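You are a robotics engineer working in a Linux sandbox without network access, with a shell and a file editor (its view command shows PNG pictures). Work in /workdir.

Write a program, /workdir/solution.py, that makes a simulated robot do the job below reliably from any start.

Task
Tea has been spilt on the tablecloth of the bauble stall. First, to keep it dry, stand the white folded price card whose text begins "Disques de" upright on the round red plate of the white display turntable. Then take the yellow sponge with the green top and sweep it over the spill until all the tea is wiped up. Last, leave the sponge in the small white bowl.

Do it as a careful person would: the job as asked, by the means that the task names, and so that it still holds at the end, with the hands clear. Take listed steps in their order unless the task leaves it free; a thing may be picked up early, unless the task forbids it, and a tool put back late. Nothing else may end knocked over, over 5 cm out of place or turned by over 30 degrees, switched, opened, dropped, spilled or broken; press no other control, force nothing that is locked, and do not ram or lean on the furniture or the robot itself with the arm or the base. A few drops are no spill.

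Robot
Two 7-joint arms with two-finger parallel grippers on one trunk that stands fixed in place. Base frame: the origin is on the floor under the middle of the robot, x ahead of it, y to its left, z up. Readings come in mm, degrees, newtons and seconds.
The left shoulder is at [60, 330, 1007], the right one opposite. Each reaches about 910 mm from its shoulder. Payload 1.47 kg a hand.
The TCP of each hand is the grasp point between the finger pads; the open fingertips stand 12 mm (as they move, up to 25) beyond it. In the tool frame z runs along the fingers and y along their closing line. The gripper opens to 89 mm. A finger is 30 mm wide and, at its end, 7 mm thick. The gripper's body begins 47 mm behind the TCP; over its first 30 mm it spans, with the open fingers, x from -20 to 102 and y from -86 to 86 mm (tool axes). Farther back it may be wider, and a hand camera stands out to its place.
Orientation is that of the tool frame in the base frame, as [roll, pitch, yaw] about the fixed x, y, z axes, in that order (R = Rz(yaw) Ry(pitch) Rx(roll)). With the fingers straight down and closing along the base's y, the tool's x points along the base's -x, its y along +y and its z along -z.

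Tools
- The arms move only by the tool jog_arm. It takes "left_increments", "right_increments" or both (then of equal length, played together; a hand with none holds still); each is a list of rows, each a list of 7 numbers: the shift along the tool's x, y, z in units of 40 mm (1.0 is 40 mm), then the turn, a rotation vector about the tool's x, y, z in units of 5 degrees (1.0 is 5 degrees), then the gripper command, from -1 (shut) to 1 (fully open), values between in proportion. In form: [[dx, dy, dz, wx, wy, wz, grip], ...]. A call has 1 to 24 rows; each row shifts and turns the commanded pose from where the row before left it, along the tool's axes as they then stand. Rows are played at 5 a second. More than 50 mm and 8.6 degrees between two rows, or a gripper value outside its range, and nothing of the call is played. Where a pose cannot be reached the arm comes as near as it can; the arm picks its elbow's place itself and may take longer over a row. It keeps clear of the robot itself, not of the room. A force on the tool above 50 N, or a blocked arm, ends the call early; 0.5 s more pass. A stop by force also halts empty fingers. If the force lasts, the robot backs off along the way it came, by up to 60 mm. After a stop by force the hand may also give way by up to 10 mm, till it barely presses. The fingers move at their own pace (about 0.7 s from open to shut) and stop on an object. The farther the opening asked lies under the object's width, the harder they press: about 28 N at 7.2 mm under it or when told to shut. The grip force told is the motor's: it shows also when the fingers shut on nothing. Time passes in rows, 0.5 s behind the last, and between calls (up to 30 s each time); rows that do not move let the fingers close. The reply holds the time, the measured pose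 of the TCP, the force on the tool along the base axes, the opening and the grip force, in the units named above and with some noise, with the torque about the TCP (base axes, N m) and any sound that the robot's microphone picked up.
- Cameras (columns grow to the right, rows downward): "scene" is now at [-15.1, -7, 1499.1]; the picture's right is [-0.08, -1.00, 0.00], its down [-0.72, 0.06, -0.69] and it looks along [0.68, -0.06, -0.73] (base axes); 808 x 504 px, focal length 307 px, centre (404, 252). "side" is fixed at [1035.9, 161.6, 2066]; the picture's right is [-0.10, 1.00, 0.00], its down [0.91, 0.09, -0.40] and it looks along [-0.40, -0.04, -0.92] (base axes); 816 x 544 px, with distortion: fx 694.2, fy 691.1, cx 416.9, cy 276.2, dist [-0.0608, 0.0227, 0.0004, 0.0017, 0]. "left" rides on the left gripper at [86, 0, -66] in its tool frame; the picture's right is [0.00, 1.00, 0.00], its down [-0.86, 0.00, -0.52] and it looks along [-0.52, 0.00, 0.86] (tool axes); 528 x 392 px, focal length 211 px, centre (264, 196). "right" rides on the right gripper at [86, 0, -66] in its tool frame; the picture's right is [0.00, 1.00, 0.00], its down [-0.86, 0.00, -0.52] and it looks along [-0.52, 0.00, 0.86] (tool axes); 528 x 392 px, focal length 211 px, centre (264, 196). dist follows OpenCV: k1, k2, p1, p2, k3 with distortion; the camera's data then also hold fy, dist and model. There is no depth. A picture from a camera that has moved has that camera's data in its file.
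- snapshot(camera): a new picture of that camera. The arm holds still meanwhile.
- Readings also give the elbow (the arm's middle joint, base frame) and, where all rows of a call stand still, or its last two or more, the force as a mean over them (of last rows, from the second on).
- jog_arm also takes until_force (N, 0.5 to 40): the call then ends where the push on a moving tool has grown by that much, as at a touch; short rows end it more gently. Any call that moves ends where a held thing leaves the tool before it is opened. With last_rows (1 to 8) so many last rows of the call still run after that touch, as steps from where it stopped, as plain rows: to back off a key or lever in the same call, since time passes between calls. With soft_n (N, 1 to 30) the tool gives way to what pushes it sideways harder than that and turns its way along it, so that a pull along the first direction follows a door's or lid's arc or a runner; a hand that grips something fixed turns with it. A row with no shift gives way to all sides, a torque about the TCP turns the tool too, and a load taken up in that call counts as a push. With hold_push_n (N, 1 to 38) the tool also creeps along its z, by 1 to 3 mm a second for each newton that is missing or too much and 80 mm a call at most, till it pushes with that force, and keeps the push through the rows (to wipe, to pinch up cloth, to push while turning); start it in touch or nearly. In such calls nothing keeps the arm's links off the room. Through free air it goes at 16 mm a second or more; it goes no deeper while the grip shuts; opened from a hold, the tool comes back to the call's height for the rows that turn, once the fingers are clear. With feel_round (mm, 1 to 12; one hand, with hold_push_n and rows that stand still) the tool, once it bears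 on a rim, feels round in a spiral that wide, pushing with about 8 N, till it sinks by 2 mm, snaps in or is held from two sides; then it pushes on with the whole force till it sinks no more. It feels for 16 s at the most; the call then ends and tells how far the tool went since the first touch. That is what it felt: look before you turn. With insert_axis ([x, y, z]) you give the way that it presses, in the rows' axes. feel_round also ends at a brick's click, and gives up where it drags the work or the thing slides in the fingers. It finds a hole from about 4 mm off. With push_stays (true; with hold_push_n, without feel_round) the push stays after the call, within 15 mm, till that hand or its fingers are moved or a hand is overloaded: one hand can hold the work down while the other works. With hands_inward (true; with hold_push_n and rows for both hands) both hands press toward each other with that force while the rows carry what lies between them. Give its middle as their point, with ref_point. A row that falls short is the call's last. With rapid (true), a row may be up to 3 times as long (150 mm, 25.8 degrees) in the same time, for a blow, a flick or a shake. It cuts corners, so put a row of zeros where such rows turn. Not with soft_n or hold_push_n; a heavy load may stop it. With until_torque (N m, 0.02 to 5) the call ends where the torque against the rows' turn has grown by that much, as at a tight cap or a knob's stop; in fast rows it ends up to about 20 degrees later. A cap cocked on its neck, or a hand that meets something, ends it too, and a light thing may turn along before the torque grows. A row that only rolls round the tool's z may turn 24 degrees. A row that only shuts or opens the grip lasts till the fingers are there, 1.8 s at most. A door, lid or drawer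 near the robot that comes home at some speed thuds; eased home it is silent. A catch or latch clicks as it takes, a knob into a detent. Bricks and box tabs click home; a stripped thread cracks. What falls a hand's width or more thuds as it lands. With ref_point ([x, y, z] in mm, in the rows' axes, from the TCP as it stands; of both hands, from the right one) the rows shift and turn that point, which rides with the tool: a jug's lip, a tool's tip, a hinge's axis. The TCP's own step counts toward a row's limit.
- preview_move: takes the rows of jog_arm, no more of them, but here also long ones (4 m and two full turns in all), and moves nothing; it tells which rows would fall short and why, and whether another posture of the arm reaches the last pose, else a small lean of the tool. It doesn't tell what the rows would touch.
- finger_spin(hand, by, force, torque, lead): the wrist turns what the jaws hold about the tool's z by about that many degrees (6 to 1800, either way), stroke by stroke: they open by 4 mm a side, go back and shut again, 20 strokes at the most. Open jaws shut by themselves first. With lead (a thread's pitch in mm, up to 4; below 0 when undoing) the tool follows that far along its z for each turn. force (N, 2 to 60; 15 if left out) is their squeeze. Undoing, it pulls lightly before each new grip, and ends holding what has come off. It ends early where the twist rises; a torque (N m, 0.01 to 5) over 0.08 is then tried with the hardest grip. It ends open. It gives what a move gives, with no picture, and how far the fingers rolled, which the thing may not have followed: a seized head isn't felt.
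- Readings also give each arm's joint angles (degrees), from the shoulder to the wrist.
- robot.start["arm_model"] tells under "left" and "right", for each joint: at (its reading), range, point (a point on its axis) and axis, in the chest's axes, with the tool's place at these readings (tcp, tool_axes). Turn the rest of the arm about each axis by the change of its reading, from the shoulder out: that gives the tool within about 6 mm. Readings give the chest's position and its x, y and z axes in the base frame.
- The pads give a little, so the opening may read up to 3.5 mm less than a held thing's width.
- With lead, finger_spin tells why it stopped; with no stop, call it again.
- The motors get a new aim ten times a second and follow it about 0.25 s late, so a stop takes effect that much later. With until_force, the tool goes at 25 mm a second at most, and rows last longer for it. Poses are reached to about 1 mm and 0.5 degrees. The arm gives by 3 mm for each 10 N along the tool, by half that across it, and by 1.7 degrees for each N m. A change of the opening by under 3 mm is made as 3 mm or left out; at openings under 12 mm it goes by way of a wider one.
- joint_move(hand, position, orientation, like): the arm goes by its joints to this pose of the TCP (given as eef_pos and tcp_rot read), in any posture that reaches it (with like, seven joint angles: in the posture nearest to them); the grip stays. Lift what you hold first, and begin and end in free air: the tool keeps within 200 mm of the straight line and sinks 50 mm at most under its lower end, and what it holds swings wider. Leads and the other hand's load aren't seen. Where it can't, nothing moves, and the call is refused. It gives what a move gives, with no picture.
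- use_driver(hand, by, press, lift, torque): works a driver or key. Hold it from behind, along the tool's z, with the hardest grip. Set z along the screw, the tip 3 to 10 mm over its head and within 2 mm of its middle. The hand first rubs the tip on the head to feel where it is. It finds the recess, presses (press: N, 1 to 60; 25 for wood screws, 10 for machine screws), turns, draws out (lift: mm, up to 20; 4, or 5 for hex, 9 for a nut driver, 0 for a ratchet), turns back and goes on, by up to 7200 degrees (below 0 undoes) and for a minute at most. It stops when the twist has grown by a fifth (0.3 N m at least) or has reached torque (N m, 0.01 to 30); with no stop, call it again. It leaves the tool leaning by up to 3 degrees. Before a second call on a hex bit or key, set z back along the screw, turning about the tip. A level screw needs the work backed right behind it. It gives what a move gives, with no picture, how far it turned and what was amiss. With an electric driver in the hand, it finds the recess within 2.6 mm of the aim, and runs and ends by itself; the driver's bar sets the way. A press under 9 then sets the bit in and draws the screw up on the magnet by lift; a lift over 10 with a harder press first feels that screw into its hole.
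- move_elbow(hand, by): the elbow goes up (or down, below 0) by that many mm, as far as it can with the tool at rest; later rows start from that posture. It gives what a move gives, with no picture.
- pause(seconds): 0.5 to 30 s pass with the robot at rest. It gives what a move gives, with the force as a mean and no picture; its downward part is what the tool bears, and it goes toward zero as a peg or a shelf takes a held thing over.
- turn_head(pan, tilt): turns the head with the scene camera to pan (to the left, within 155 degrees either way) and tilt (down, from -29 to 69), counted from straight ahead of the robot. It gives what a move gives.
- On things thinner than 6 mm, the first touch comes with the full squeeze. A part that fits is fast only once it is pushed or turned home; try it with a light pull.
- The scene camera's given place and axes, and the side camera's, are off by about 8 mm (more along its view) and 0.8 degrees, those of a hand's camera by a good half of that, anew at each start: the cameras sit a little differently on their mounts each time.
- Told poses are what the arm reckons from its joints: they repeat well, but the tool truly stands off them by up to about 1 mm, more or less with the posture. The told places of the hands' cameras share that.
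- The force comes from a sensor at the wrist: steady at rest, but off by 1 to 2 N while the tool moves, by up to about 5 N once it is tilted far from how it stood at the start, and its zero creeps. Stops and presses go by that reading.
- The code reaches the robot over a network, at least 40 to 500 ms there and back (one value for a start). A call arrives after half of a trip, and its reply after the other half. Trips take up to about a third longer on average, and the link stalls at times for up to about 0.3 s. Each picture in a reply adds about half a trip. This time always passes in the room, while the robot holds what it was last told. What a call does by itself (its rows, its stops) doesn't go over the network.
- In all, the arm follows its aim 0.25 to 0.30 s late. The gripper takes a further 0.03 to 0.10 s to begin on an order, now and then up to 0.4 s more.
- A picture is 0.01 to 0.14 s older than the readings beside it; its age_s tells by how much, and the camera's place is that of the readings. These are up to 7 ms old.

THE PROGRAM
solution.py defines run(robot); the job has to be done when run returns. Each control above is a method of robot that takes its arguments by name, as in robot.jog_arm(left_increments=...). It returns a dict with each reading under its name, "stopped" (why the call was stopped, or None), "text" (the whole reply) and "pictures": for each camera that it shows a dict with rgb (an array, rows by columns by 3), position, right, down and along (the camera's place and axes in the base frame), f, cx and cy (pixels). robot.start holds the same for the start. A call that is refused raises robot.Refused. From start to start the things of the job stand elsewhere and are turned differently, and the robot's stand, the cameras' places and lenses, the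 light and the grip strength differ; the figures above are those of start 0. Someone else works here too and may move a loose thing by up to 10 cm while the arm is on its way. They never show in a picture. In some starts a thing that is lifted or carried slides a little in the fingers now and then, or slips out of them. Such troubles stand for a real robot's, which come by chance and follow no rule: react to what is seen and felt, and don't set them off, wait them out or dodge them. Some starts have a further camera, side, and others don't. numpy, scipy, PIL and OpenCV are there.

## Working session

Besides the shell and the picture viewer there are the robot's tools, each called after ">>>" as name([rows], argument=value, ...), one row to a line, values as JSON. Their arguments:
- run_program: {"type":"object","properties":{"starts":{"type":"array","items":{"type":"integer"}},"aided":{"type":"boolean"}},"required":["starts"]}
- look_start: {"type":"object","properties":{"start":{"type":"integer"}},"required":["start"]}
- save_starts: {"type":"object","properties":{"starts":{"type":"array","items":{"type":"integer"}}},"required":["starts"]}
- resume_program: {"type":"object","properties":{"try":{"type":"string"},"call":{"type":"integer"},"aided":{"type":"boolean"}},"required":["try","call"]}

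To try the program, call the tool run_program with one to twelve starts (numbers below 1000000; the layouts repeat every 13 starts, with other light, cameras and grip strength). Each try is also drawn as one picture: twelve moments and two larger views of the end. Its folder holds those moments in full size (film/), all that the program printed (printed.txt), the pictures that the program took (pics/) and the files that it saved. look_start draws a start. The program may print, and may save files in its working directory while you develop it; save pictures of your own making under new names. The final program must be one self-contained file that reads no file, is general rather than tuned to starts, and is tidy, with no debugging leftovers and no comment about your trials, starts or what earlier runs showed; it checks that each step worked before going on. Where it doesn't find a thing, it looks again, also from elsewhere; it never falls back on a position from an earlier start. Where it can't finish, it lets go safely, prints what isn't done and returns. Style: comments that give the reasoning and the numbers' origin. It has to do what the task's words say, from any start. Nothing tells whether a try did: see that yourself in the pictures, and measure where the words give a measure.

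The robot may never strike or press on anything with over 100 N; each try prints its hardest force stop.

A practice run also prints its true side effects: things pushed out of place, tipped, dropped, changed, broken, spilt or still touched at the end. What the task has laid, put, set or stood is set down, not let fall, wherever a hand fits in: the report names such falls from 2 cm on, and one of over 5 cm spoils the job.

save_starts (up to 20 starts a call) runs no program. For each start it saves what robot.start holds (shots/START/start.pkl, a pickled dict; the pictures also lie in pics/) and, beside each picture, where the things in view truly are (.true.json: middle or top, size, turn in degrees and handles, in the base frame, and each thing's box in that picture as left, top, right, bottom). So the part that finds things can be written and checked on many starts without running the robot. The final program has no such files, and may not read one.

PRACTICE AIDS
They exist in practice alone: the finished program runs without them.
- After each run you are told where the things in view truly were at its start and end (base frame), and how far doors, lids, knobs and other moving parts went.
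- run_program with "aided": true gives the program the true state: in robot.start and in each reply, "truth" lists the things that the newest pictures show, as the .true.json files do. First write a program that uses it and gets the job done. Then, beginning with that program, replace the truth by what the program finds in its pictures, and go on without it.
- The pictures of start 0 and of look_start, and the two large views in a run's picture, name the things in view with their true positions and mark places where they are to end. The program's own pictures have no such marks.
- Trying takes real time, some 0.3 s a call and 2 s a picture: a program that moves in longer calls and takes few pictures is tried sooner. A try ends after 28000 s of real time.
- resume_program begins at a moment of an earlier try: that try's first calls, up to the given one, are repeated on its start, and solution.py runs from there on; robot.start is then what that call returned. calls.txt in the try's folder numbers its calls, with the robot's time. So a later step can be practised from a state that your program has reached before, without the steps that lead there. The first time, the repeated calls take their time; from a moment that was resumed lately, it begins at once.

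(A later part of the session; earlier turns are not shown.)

```bash
cd /workdir; ls; wc -l src/*; cat src/a_see.py
```

```text
__pycache__
build.sh
cases.pkl
core.py
data.py
ev.py
exp.py
leaves.pkl
lg.sh
lib0.py
mkset.py
mont.py
o1.py
pics
res.pkl
runs
see0.py
shots
show.py
showlog.py
solution.py
src
start0
summ.py
t1.py
t10.py
t11.py
t12.py
t13.py
t14.py
t2.py
t3.py
t4.py
t5.py
t6.py
t7.py
t8.py
t9.py
view
x1.py
  308 src/a_see.py
  132 src/b_map.py
  177 src/c_arm.py
  506 src/d_job.py
   52 src/z_debug.py
 1175 total
"""Stand the price card on the turntable, wipe up the tea, leave the sponge in the bowl.

Things are found in the hand cameras' pictures by fitting their outlines.  A map of the stall
tells where a hand fits and along which way a thing is carried best.  Each step is a loop of
"look, act, look again", so a thing that was moved or has slipped is simply taken anew.

Units are mm, degrees and N.  A pose is [x, y, z, heading, lean]: the heading is the way the
hand's camera side faces, and the lean tips the fingers from straight down toward that side.
"""
from collections import namedtuple
from contextlib import suppress

import cv2
import numpy as np
from scipy import ndimage, sparse
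from scipy.sparse.csgraph import dijkstra
from scipy.spatial.transform import Rotation
from scipy.stats import siegelslopes

# The things' own measures.  Their places come from the pictures, and every set-down is by touch.
TABLE = 750.0                 # height of the tablecloth
CARD = (74.0, 51.0, 74.0)     # length of the fold, width of the foot, height
SPONGE = (90.0, 60.0, 32.0)
BOWL_RADIUS, BOWL_HEIGHT = 48.0, 49.0
PLATE_RADIUS, PLATE_HEIGHT = 72.5, 46.0
TURNTABLE_RADIUS = 106.0      # to the corners of its 150 mm square base

# A hand's camera in the tool frame: its place, and its right, down and along.
CAMERA_PLACE = np.array([86.0, 0.0, -66.0])
CAMERA_AXES = np.array([(0.0, 1.0, 0.0), (-0.86, 0.0, -0.52), (-0.52, 0.0, 0.86)])


class Mishap(Exception):
    """A step went wrong in a way that another look and another try may mend."""


class Impossible(Exception):
    """The job can't go on."""


def turn_z(degrees):
    return Rotation.from_euler("z", degrees, degrees=True).as_matrix()


def toward(heading):
    """Level unit vectors for headings."""
    h = np.radians(heading)
    return np.stack([np.cos(h), np.sin(h), np.zeros_like(h)], -1)


def wrap(degrees, period=360):
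    return (degrees + period / 2) % period - period / 2


def apart(a, b):
    """Level distance."""
    return np.linalg.norm(np.asarray(a)[..., :2] - np.asarray(b)[..., :2], axis=-1)


# ------------------------------------------------------------------------------------ pictures

def blur(image, sigma):
    return cv2.GaussianBlur(image.astype(np.float32), (0, 0), sigma)


def disc(radius):
    return cv2.getStructuringElement(cv2.MORPH_ELLIPSE, (2 * int(radius) + 1,) * 2)


def slopes(image):
    return [cv2.Sobel(image, cv2.CV_32F, *order) / 8 for order in ((1, 0), (0, 1))]


def sample(image, uv):
    """Values of an image at an array of pixel places; zero outside it."""
    flat = uv.reshape(-1, 2)
    table = np.zeros((len(flat) // 4096 + 1, 4096, 2), np.float32)   # remap wants a 2-D table
    table.reshape(-1, 2)[:len(flat)] = flat
    values = cv2.remap(image.astype(np.float32, copy=False), table, None, cv2.INTER_LINEAR)
    channels = image.shape[2:]
    return values.reshape((-1,) + channels)[:len(flat)].reshape(uv.shape[:-1] + channels)


class View:
    """A picture, with maps of what its pixels look like.

    Colours are logarithms of ratios to the white cloth (the brightest quarter of the picture),
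    so that neither the light's strength nor its cast matters.
    """

    def __init__(self, picture, opening, full=False):
        self.eye = np.array(picture["position"], float)
        self.axes = np.array([picture[k] for k in ("right", "down", "along")], float)
        self.f, self.centre = picture["f"], np.array([picture["cx"], picture["cy"]])
        image = blur(picture["rgb"], 1) + 8   # the 8 keeps the grain of black from being colour
        bright = image.mean(2) >= np.percentile(image.mean(2), 75)
        log = np.log(image / np.median(image[bright], axis=0))
        self.grey = np.log(picture["rgb"].mean(2) + 8)
        red = blur(log[..., 0] - log[..., 1], 0.7)
        yellow = blur(log[..., :2].mean(2) - log[..., 2], 0.7)

        # Shade: how much darker than the cloth near by, with thin writing closed over.
        inkless = cv2.morphologyEx(log.mean(2), cv2.MORPH_CLOSE, disc(3))
        small = cv2.resize(inkless, None, fx=1 / 8, fy=1 / 8, interpolation=cv2.INTER_AREA)
        white = cv2.resize(blur(ndimage.percentile_filter(small, 88, 17), 3), bright.shape[::-1])
        shade = np.maximum(white, -0.3) - inkless
        # Fluff: the slope that is left across the main one, which a straight edge doesn't have.
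        gx, gy = slopes(inkless)
        xx, yy, xy = blur(gx * gx, 1.5), blur(gy * gy, 1.5), blur(gx * gy, 1.5)
        fluff = np.sqrt(np.maximum((xx + yy) / 2 - np.hypot((xx - yy) / 2, xy), 0))
        neutral = (abs(red) < 0.08) & (abs(yellow) < 0.14) & (shade < 0.9)

        self.cloth = neutral & (shade < 0.15) & (fluff < 0.008)
        self.tea = (yellow > 0.17) & (red > -0.05) & (red < 0.25) & (shade < 0.8)
        # Evidence for a surface, from -1 to 1.  The card and the bowl are white like the cloth,
        # but their steep sides get less light: a shade of 8 % already counts in full.
        white_side = np.clip(shade / 0.08, 0, 1) - 1.5 * np.clip(fluff / 0.008 - 1, 0, 1)
        surfaces = {"white": np.where(neutral, white_side, -1),
                    "red": np.where(red > 0.45, 1, -1),
                    "green": np.where((red < -0.2) & (yellow > -0.05), 1, -1),
                    "yellow": np.where((yellow > 0.55) & (abs(red - 0.1) < 0.25), 1, -1)}
        surfaces["sponge"] = np.maximum(surfaces["green"], surfaces["yellow"])
        self.surface = {name: value.astype(np.float32) for name, value in surfaces.items()}

        # Edges as (cos, sin) of twice their direction, so that dark-to-light and light-to-dark
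        # count alike, and at full length once they stand clear of this picture's grain.
        gx, gy = slopes(log - blur(log, 3))
        xx, yy, xy = (gx * gx).mean(2), (gy * gy).mean(2), (gx * gy).mean(2)
        grain = np.percentile((xx + yy)[bright], 40)
        edges = np.dstack([yy - xx, -2 * xy]) / (xx + yy + 4 * grain + 1e-5)[..., None]
        self.sharp_edges, self.soft_edges = blur(edges, 0.7), blur(edges, 2)
        self.clear = self.past_the_hand(bright.shape, opening, full)

    def past_the_hand(self, size, opening, full):
        """A mask of the pixels that aren't hidden by the fingers, or by what lies between them."""
        tip = 24 - 12 * (opening / 89) ** 2
        finger = np.array([(x, opening / 2 + y, z) for x in (-15, 15)
                           for y, z in ((0, tip), (9, tip), (0, -47), (32, -47))])
        fingers = [finger, finger * (1, -1, 1)]
        hidden = np.zeros(size, np.uint8)
        for part in [np.vstack(fingers)] if full else fingers:
            d = (part - CAMERA_PLACE) @ CAMERA_AXES.T
            corners = np.int32(self.centre + self.f * d[:, :2] / d[:, 2:])
            cv2.fillConvexPoly(hidden, cv2.convexHull(corners), 1)
        hidden[int(0.93 * size[0]):] = 1   # the gripper's body
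        return np.float32(1 - cv2.dilate(hidden, disc(6)))

    def at(self, image, points):
        """What one of the maps shows at points of the room."""
        d = (points - self.eye) @ self.axes.T
        return sample(image, self.centre + self.f * d[..., :2] / np.maximum(d[..., 2:], 1))


# A shape is a set of points on a thing that stands at the origin.  Each point on an edge comes
# with the edge's direction and the normals of the two faces that meet there; each point on a
# face, listed under that face's colour, with its normal.
Shape = namedtuple("Shape", "edges faces yaws least")
Found = namedtuple("Found", "score place yaw")
UP = np.array([0.0, 0.0, 1.0])


def edge_points(a, b, normal_1, normal_2):
    a, b = np.array(a, float), np.array(b, float)
    along = (b - a) / np.linalg.norm(b - a)
    return [(a + t * (b - a), along, normal_1, normal_2) for t in np.linspace(0.07, 0.93, 8)]


def make_shape(edges, faces, yaws, least):
    return Shape(np.array(edges, float), {k: np.array(v, float) for k, v in faces.items()},
                 np.array(yaws, float), least)


def card_shape():
    x, y, z = CARD[0] / 2, CARD[1] / 2, CARD[2]
    leaf = {s: np.array([0, s * z, y]) / np.hypot(z, y) for s in (1, -1)}
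    edges, faces = edge_points((-x, 0, z), (x, 0, z), leaf[1], leaf[-1]), []
    for s in leaf:
        edges += edge_points((-x, s * y, 0), (x, s * y, 0), leaf[s], leaf[s])
        for end in (1, -1):
            edges += edge_points((end * x, 0, z), (end * x, s * y, 0), leaf[s], (end, 0, 0))
        faces += [((u * x, s * y * v, z * (1 - v)), leaf[s])
                  for u in np.linspace(-0.8, 0.8, 4) for v in np.linspace(0.12, 0.88, 4)]
    return make_shape(edges, {"white": faces}, range(0, 180, 10), 0.58)


def sponge_shape():
    half = np.array([SPONGE[0] / 2, SPONGE[1] / 2, 0])
    corners = [half * sign + SPONGE[2] * UP
               for sign in ((1, -1, 0), (1, 1, 0), (-1, 1, 0), (-1, -1, 0))]
    edges, sides = [], []
    for k in range(4):
        a, b, out = corners[k], corners[(k + 1) % 4], toward(90.0 * k)
        edges += edge_points(a, b, UP, UP)
        sides += [(a + t * (b - a) - 0.65 * SPONGE[2] * UP, out) for t in (0.25, 0.5, 0.75)]
    top = [(half * (u, v, 0) + SPONGE[2] * UP, UP)
           for u in np.linspace(-0.8, 0.8, 5) for v in np.linspace(-0.75, 0.75, 4)]
    return make_shape(edges, {"green": top, "yellow": sides}, range(0, 180, 10), 0.6)


def round_shape(radius, height, colour, coloured_at, least):
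    angles = np.arange(0, 360, 7.5)
    edges = [(radius * toward(a) + height * UP, toward(a + 90), UP, UP) for a in angles]
    faces = [(r * toward(a) + height * UP, UP) for a in angles[::3] for r in coloured_at]
    return make_shape(edges, {colour: faces}, [0], least)


SHAPES = {"card": card_shape(),
          "sponge": sponge_shape(),
          "plate": round_shape(PLATE_RADIUS, PLATE_HEIGHT, "red", (44, 64), 0.6),
          "bowl": round_shape(BOWL_RADIUS, BOWL_HEIGHT, "white", (28, 41), 0.6),
          "filled bowl": round_shape(BOWL_RADIUS, BOWL_HEIGHT, "sponge", (6, 14), 0.65)}


def sight(view, points, normals, places):
    """Where a shape's points show (in focal lengths from the centre), and how well (0 to 1)."""
    away = places - view.eye
    d = (away @ view.axes.T)[:, None] + points @ view.axes.T
    where = d[..., :2] / np.maximum(d[..., 2:], 1)
    facing = np.max([-away @ n.T - (points * n).sum(1) for n in normals], 0)
    # A face seen almost edge-on counts little: its edges all fall on one line.
    weight = np.clip(facing / np.linalg.norm(d, axis=2) / 0.2, 0, 1)
    return where, weight * sample(view.clear, where * view.f + view.centre)


def match(views, shape, places, yaw, rough=False):
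    """How well the shape, turned by yaw, explains the pictures at each of the places."""
    turn = turn_z(yaw).T
    edges = shape.edges @ turn
    sums = np.zeros((4, len(places)))
    for view in views:
        where, weight = sight(view, edges[:, 0], (edges[:, 2], edges[:, 3]), places)
        along = edges[:, 1] @ view.axes.T
        u, v = np.moveaxis(along[:, :2] - where * along[:, 2:], -1, 0)
        seen = sample(view.soft_edges if rough else view.sharp_edges, where * view.f + view.centre)
        agree = (seen[..., 0] * (u * u - v * v) + seen[..., 1] * 2 * u * v) / (u * u + v * v + 1e-6)
        sums[:2] += (weight * agree).sum(1), weight.sum(1)
        for colour, faces in shape.faces.items():
            faces = faces @ turn
            where, weight = sight(view, faces[:, 0], (faces[:, 1],), places)
            seen = sample(view.surface[colour], where * view.f + view.centre)
            sums[2:] += (weight * seen).sum(1), weight.sum(1)
    # The added counts hold down the score of a shape of which only a little is in view.
    return sums[0] / (sums[1] + len(edges) / 4) + 0.4 * sums[2] / (sums[3] + 8)


def fit(views, shape, places):
    """The best pose of the shape: a search over all places and yaws, then finer ones."""
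    colour, faces = next(iter(shape.faces.items()))
    likely = [view.at(blur(view.surface[colour] > 0.5, 5), places[:, None] + faces[::4, 0]).mean(1)
              for view in views]
    places = places[np.max(likely, 0) > 0.4]
    best = Found(0.0, None, 0.0)
    if not len(places):
        return best
    scores = np.array([match(views, shape, places, yaw, rough=True) for yaw in shape.yaws])
    untried = scores.max(0)
    for _ in range(10):
        i = untried.argmax()
        place, yaw = places[i], shape.yaws[scores[:, i].argmax()]
        untried[apart(places, place) < 15] = -np.inf
        for step in (2, 1, 0.5):
            steps = step * np.arange(-2, 3)
            near = place + np.array([(x, y, 0) for x in steps for y in steps])
            yaws = yaw + 1.5 * steps if len(shape.yaws) > 1 else [yaw]
            fine = np.array([match(views, shape, near, y) for y in yaws])
            k, i = np.unravel_index(fine.argmax(), fine.shape)
            place, yaw = near[i], yaws[k]
        if fine.max() > best.score:
            best = Found(fine.max(), place, yaw)
    return best


# The card's first words in the stallholder's hand; a character is 0.55 mm wide and 1.07 mm high.
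WORDS = """
   ##                                                                      ##
  #########   #                                                            ##
  ###     ###                                           #                 ###   ####
   ##      #####  #####     #######    ##  ######   ### #              ## ###  ######
   ##      ########        ##  ####    ## ######   ##                 ##   #########
   ##    ###  ####        ##   ####    ######     ###                ###   #####      #
   ##   ###   ########## ##   #####   #######    ####  ####          ##   ### ##     ##
   ### ###    ##     ######  #######  ###  ##   ###    ###           ###  ###  ##   ###
    ####      ##    ##   ##### ##########  ###### #######             #######   #####
    ##        #######          ##   #   #     #
                               ###
                               ###
"""


def wording(view, card):
    """How well the best stretch of either leaf correlates with "Disques de" (0 to 1)."""
    def strokes(image):   # keeps the letters, and drops what any line of writing has
        return blur(image, 1) - cv2.GaussianBlur(np.float32(image), (0, 0), 7, sigmaY=1)

    words = strokes(np.array([[c != "#" for c in line.ljust(89)] for line in WORDS.split("\n")]))
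    slant = np.hypot(CARD[1] / 2, CARD[2])
    down, along = np.mgrid[0.15:0.85:1.07 / slant, -CARD[0] / 2:CARD[0] / 2:0.55]
    leaf = np.stack([along, -down * CARD[1] / 2, (1 - down) * CARD[2]], -1)
    leaves = [card.place + leaf @ turn_z(card.yaw + turn).T for turn in (0, 180)]
    scores = [cv2.matchTemplate(strokes(view.at(view.grey, points)), words, cv2.TM_CCOEFF_NORMED)
              for points in leaves if view.at(view.clear, points).mean() > 0.9]
    return np.max(scores, initial=0)


def lattice(low, high, step):
    """Points on the cloth, as an array of x by y by 3."""
    x, y = np.meshgrid(*(np.arange(a, b + step / 2, step) for a, b in zip(low, high)), indexing="ij")
    return np.stack([x, y, np.full(x.shape, TABLE)], -1)
```

```bash
cd /workdir; cat src/b_map.py src/c_arm.py
```

```text
def tea_in(view, near=None):
    """Points of the cloth that are wet: the largest puddle, or all that lie near a known one."""
    points = lattice((400, -600), (900, 600), 2)
    wet = view.at(view.tea, points) > 0.5
    # The sponge's yellow sides blur into the colour of tea.
    sponge = cv2.morphologyEx(np.uint8(view.surface["sponge"] > 0), cv2.MORPH_OPEN, disc(2))
    wet &= view.at(cv2.dilate(sponge, disc(4)), points) < 0.5
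    wet = ndimage.binary_opening(wet, np.ones((2, 2)))
    if near is not None:
        return points[wet & near(points)]
    # Wood and jute have the colour of tea too, but don't lie in the midst of white cloth.
    cloth = view.at(view.cloth, points) > 0.5
    labels, _ = ndimage.label(ndimage.binary_fill_holes(ndimage.binary_closing(wet, disc(2))))
    sizes = np.bincount(labels.ravel())
    for label in 1 + np.argsort(-sizes[1:])[:6]:
        away = ndimage.distance_transform_edt(labels != label)
        if sizes[label] > 100 and cloth[(away > 3) & (away < 8)].mean() > 0.4:
            return points[labels == label]
    return np.zeros((0, 3))


class Stall:
    """A map of the table from above: bare cloth, the spill, the job's things, other wares."""

    LOW, HIGH, CELL = (350.0, -600.0), (900.0, 750.0), 5.0
    BELOW = disc(55 / CELL)   # what a carried thing covers: half its diagonal, and a little

    def __init__(self, views):
        self.points = lattice(self.LOW, self.HIGH, self.CELL)
        self.things = {}
        self.spill = np.zeros(self.points.shape[:2], bool)
        # What stands on a spot hides it from every view, so one clear view shows it bare.
        cloth = np.any([view.at(view.cloth, self.points) > 0.5 for view in views], 0)
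        cloth = ndimage.binary_opening(ndimage.binary_closing(cloth, disc(1)), disc(3))
        columns = cloth.any(0)
        if columns.sum() < 50:
            raise Impossible("no tablecloth is in view")
        # The table's front edge: a line through where the cloth begins, whatever hides parts of it.
        x, y = self.points[..., 0], self.points[..., 1]
        slope, front = siegelslopes(x[cloth.argmax(0)[columns], 0], y[0, columns])
        self.inland = (x - front - slope * y + self.CELL).astype(np.float32)
        self.wares = ~cloth & (self.inland > 15)

    def at(self, grid, points):
        return sample(grid, (points[..., 1::-1] - self.LOW[::-1]) / self.CELL)

    def distance(self, cells):
        return ndimage.distance_transform_edt(~cells) * self.CELL

    def footprint(self, name, margin=0.0):
        _, place, yaw = self.things[name]
        if name in ("bowl", "plate"):
            radius = BOWL_RADIUS + 3 if name == "bowl" else TURNTABLE_RADIUS
            return apart(self.points, place) < radius + margin
        size = np.array(CARD if name == "card" else SPONGE)
        return (abs((self.points - place) @ turn_z(yaw))[..., :2] < size[:2] / 2 + margin).all(2)

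    def note(self, name, found):
        """Enter a thing.  At its first place, what wasn't cloth is it and its shadow."""
        first = name not in self.things
        self.things[name] = found
        if first:
            self.wares &= ~self.footprint(name, 25)

    def note_spill(self, tea):
        cells = np.rint((tea[:, :2] - self.LOW) / self.CELL).astype(int)
        self.spill[cells[:, 0], cells[:, 1]] = True
        self.wares &= self.distance(self.spill) > 10

    def heights(self, without):
        """How far things stand above the cloth, leaving out the one in hand.

        The pictures have no depth, so other wares are taken to rise with the distance from bare
        cloth: steeply to the 3 to 4 cm of the blanket, and on to the 10 cm of the largest baubles.
        """
        inward = self.distance(~self.wares)
        heights = np.minimum(3 * inward, np.minimum(25 + inward, 105))
        tall = {"card": CARD[2], "sponge": SPONGE[2], "bowl": BOWL_HEIGHT, "plate": PLATE_HEIGHT}
        for name, found in self.things.items():
            if name != without:
                top = found.place[2] - TABLE + tall[name]
                heights = np.maximum(heights, top * self.footprint(name))
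        return heights.astype(np.float32)

    def places(self, near=None, within=np.inf):
        """Where a thing may stand: on the table or, if that is known, on the plate."""
        places = self.points[self.inland > 12]
        if near is not None:
            places = places[apart(places, near) < within]
        if "plate" in self.things:
            places[apart(places, self.things["plate"].place) < PLATE_RADIUS, 2] += PLATE_HEIGHT
        return places

    def room(self, without):
        """The distance from each spot to the nearest that isn't bare, dry cloth."""
        return np.minimum(self.distance((self.heights(without) > 0) | self.spill), self.inland)

    def harm(self, name):
        """How bad it is if the thing slips out over each spot.  On bare cloth it lands as it was
        held; on other things it topples; off the table's edge it is lost."""
        heights = self.heights(name)
        harm = (1 + 3 * self.spill + np.where(heights > 0, 10 + heights / 3, 0)
                + 100 * np.exp(-np.maximum(self.inland, 0) / 8))
        return cv2.filter2D(harm.astype(np.float32), -1, self.BELOW / self.BELOW.sum())

    def clearance(self, name, points):
        """How high the thing's foot is carried: 15 mm over what lies beneath, since it may have
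        slid several millimetres in the fingers."""
        return TABLE + 15 + self.at(cv2.dilate(self.heights(name), self.BELOW), points)

    def way(self, name, start, end, toll):
        """Points for the foot of a carried thing: the way of least harm and toll."""
        harm = (self.harm(name) + toll).ravel()
        index = np.arange(toll.size).reshape(toll.shape)
        links = []
        for step in ((0, 1), (1, 0), (1, 1), (1, -1), (1, 2), (1, -2), (2, 1), (2, -1)):
            a = index[2:-2, 2:-2].ravel()
            b = a + step[0] * index.shape[1] + step[1]
            links.append((np.hypot(*step) * (harm[a] + harm[b]), a, b))
        costs, a, b = map(np.concatenate, zip(*links))
        graph = sparse.csr_matrix((costs, (a, b)), (index.size,) * 2)
        first, cell = (apart(self.points, p).argmin() for p in (start, end))
        before = dijkstra(graph, directed=False, indices=first, return_predecessors=True)[1]
        cells = [cell]
        while before[cells[-1]] >= 0:
            cells.append(before[cells[-1]])
        way = np.vstack([start, self.points.reshape(-1, 3)[cells[-2:0:-1]], end])
        way[1:-1] = ndimage.uniform_filter1d(way, 5, axis=0, mode="nearest")[1:-1]
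        way[:, 2] = (self.clearance(name, way) - 0.6 * apart(way[:, None], way)).max(1)   # ramps
        return way


# ---------------------------------------------------------------------------------------- arms

SHOULDER = {"left": np.array([60.0, 330.0, 1007.0]), "right": np.array([60.0, -330.0, 1007.0])}
FINGERTIP = 23.6   # beyond the TCP when the fingers are nearly shut
CLEAR = TABLE + 165   # at this height of the TCP the fingertips pass over the card on the plate


def pose_at(point, heading, lean):
    """Poses from points, headings and leans that broadcast against each other."""
    return np.stack(np.broadcast_arrays(*np.moveaxis(point, -1, 0), heading, lean), -1)


def tool_axes(pose):
    """The tool's x, y and z as the rows of a matrix."""
    ahead, lean = toward(pose[..., 3]), np.radians(pose[..., 4:])
    return np.stack([ahead * np.cos(lean) + UP * np.sin(lean), np.cross(ahead, UP),
                     ahead * np.sin(lean) - UP * np.cos(lean)], -2)


def bearing(side, point):
    out = point[..., :3] - SHOULDER[side]
    return np.degrees(np.arctan2(out[..., 1], out[..., 0]))


def viewing(side, point, eye):
    """The pose that has the camera at the eye.  The camera is set 31 degrees toward the fingers;
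    the point comes to lie 11 degrees from the picture's middle, on the side that they don't hide."""
    heading, sight_line = bearing(side, point), point - eye
    tilt = np.degrees(np.arctan2(sight_line @ toward(heading), -sight_line[2]))
    pose = pose_at(eye, heading, max(31 + tilt - 11, 0))
    pose[:3] -= CAMERA_PLACE @ tool_axes(pose)
    return pose


def strain(side, pose):
    """How hard a pose is for the arm: 0 at ease, 1 near a limit, infinite beyond it.

    By the arm model the wrist joint lies 247 mm behind the TCP and 76 mm to the shoulder's side
    of the tool's axis, and at most 649 mm from the shoulder.  The last joint ends where the
    camera faces the shoulder; the elbow's swing shifts that by up to 40 degrees.
    """
    fingers = tool_axes(pose)[..., 2, :]
    wrist = pose[..., :3] - 247 * fingers - SHOULDER[side]
    along = (wrist * fingers).sum(-1)
    reach = np.hypot(along, np.linalg.norm(np.cross(wrist, fingers), axis=-1) - 76)
    twist = abs(wrap(pose[..., 3] - bearing(side, pose)))
    lean = abs(pose[..., 4])
    cost = (np.maximum(reach - 560, 0) / 70) ** 2 + (twist / 130) ** 2 + (lean / 60) ** 2
    return np.where((reach < 632) & (twist + lean < 125), cost, np.inf)


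def clash(stall, heights, pose, opening):
    """By how many millimetres the hand, at its worst point, would dip into things on the map."""
    finger = opening / 2 + 7
    hull = np.array([(x, s * y, z) for s in (1, -1) for x, y, z in (
        (15, finger, 20), (-15, finger, 20), (15, finger + 15, -12), (-15, finger + 15, -12),
        (20, 86, -47), (-20, 86, -47), (-20, 25, -47), (60, 45, -47), (102, 25, -47),
        (-45, 25, -120), (-45, 25, -170))])
    points = pose[..., None, :3] + hull @ tool_axes(pose)
    under = stall.at(heights, points)
    return np.where(under > 1, under + TABLE + 5 - points[..., 2], 0).max(-1).clip(0)


class Hand:
    """One arm, moved through poses."""

    def __init__(self, robot, side):
        self.robot, self.side = robot, side
        self.readings = robot.start
        self.opening = 89.0
        self.level = 0.0   # the lean at which what it holds is level

    def read(self, name):
        return self.readings[f"{self.side}_{name}"]

    def rotation(self):
        return Rotation.from_euler("xyz", self.read("tcp_rot"), degrees=True).as_matrix()

    def pose(self):
        """The measured pose.  The last joint tells on which turn the heading is, so that going
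        straight from one heading to another never leads through that joint's stop."""
        point, (_, across, fingers) = np.array(self.read("eef_pos")), self.rotation().T
        heading = np.degrees(np.arctan2(across[0], -across[1]))
        lean = np.degrees(np.arctan2(fingers @ toward(heading), -fingers[2]))
        last_joint = self.read("joint angles")[6] * (1 if self.side == "left" else -1)
        roughly = bearing(self.side, point) + last_joint
        return pose_at(point, roughly + wrap(heading - roughly), lean)

    def play(self, rows, **options):
        self.readings = self.robot.jog_arm(**{f"{self.side}_increments": rows}, **options)
        return self.readings["stopped"]

    def follow(self, poses, step=40.0, mend=True, **options):
        """Go through the poses, step mm or 7 degrees a row.  Returns why it stopped, if it did."""
        poses = np.vstack([self.pose(), poses])
        poses[1:, 3] = wrap(poses[1:, 3])
        legs = np.diff(poses, axis=0)
        length = np.maximum(np.linalg.norm(legs[:, :3], axis=1) / step,
                            np.linalg.norm(legs[:, 3:], axis=1) / 7)
        marks = np.append(0, np.cumsum(length + 1e-6))
        stops = np.linspace(0, marks[-1], int(np.ceil(marks[-1])) + 1)[1:]
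        targets = np.stack([np.interp(stops, marks, column) for column in poses.T], 1)
        for first in range(0, len(targets), 24):
            point, axes, rows = np.array(self.read("eef_pos")), self.rotation().T, []
            for target in targets[first:first + 24]:
                turn = Rotation.from_matrix(axes @ tool_axes(target).T).as_rotvec(degrees=True)
                rows.append([*(axes @ (target[:3] - point) / 40).tolist(), *(turn / 5).tolist(),
                             self.opening / 44.5 - 1])
                point, axes = target[:3], tool_axes(target)
            stopped = self.play(rows, **options)
            if stopped:
                return stopped
            miss = self.pose() - target
            if np.linalg.norm(miss[:3]) > 8 or abs(wrap(miss[3:])).max() > 5:
                # Rows count from the commanded pose, which a push leaves off the measured one.
                if mend and np.linalg.norm(self.read("force")) < 5:
                    return self.follow(targets[first + len(rows) - 1:], step, False, **options)
                raise Mishap(f"the {self.side} arm fell short")
        return None

    def go(self, poses, **options):
        stopped = self.follow(poses, **options)
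        if stopped:
            raise Mishap(stopped)

    def shift(self, by, **options):
        return self.follow([self.pose() + np.append(by, (0, 0))], **options)

    def travel(self, pose):
        """With an empty hand: up, across above everything, and down."""
        start = self.pose()
        if apart(start, pose) < 25 and abs(start - pose)[3:].max() < 25:
            return self.go([pose])
        over = [np.array([*p[:2], max(p[2], CLEAR), *p[3:]]) for p in (start, pose)]
        if over[0][2] > start[2] + 3:
            self.go(over[:1])
        return self.go([over[1], pose])

    def grip(self, opening):
        """Three still rows give the fingers the 0.7 s that they need."""
        self.opening = min(float(opening), 89.0)
        self.play([[0.0] * 6 + [self.opening / 44.5 - 1]] * 3)

    def holds(self):
        """Holding takes 4 to 7 N.  A thing that slides makes the grip slack for an instant."""
        if self.opening > 50:
            return False
        if self.read("grasp_force") < 1.2:
            self.readings = self.robot.pause(seconds=0.7)
        return self.read("grasp_force") > 1.2

    def look(self):
        picture = self.robot.snapshot(camera=self.side)["pictures"][self.side]
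        return View(picture, self.read("opening"), self.holds())

    def look_at(self, point, eye):
        self.travel(viewing(self.side, point, eye))
        return self.look()

    def look_down(self, point, height):
        """A picture from that height over the cloth, with the camera pointing straight down."""
        eye = np.append(point[:2], TABLE + height) - 0.2 * height * toward(bearing(self.side, point))
        return self.look_at(np.append(point[:2], TABLE), eye)

    def raise_elbow(self):
        """The elbow wanders from move to move, and takes the wrist's joints toward their stops."""
        self.readings = self.robot.move_elbow(hand=self.side, by=150)

    def park(self):
        """Aside and above the table's level, out of the other arm's way."""
        out = 1 if self.side == "left" else -1
        rest = np.array([410.0, out * 530.0, TABLE + 280, out * 20.0, 0.0])
        if abs(self.pose() - rest).max() > 10:
            self.travel(rest)
            self.raise_elbow()
```

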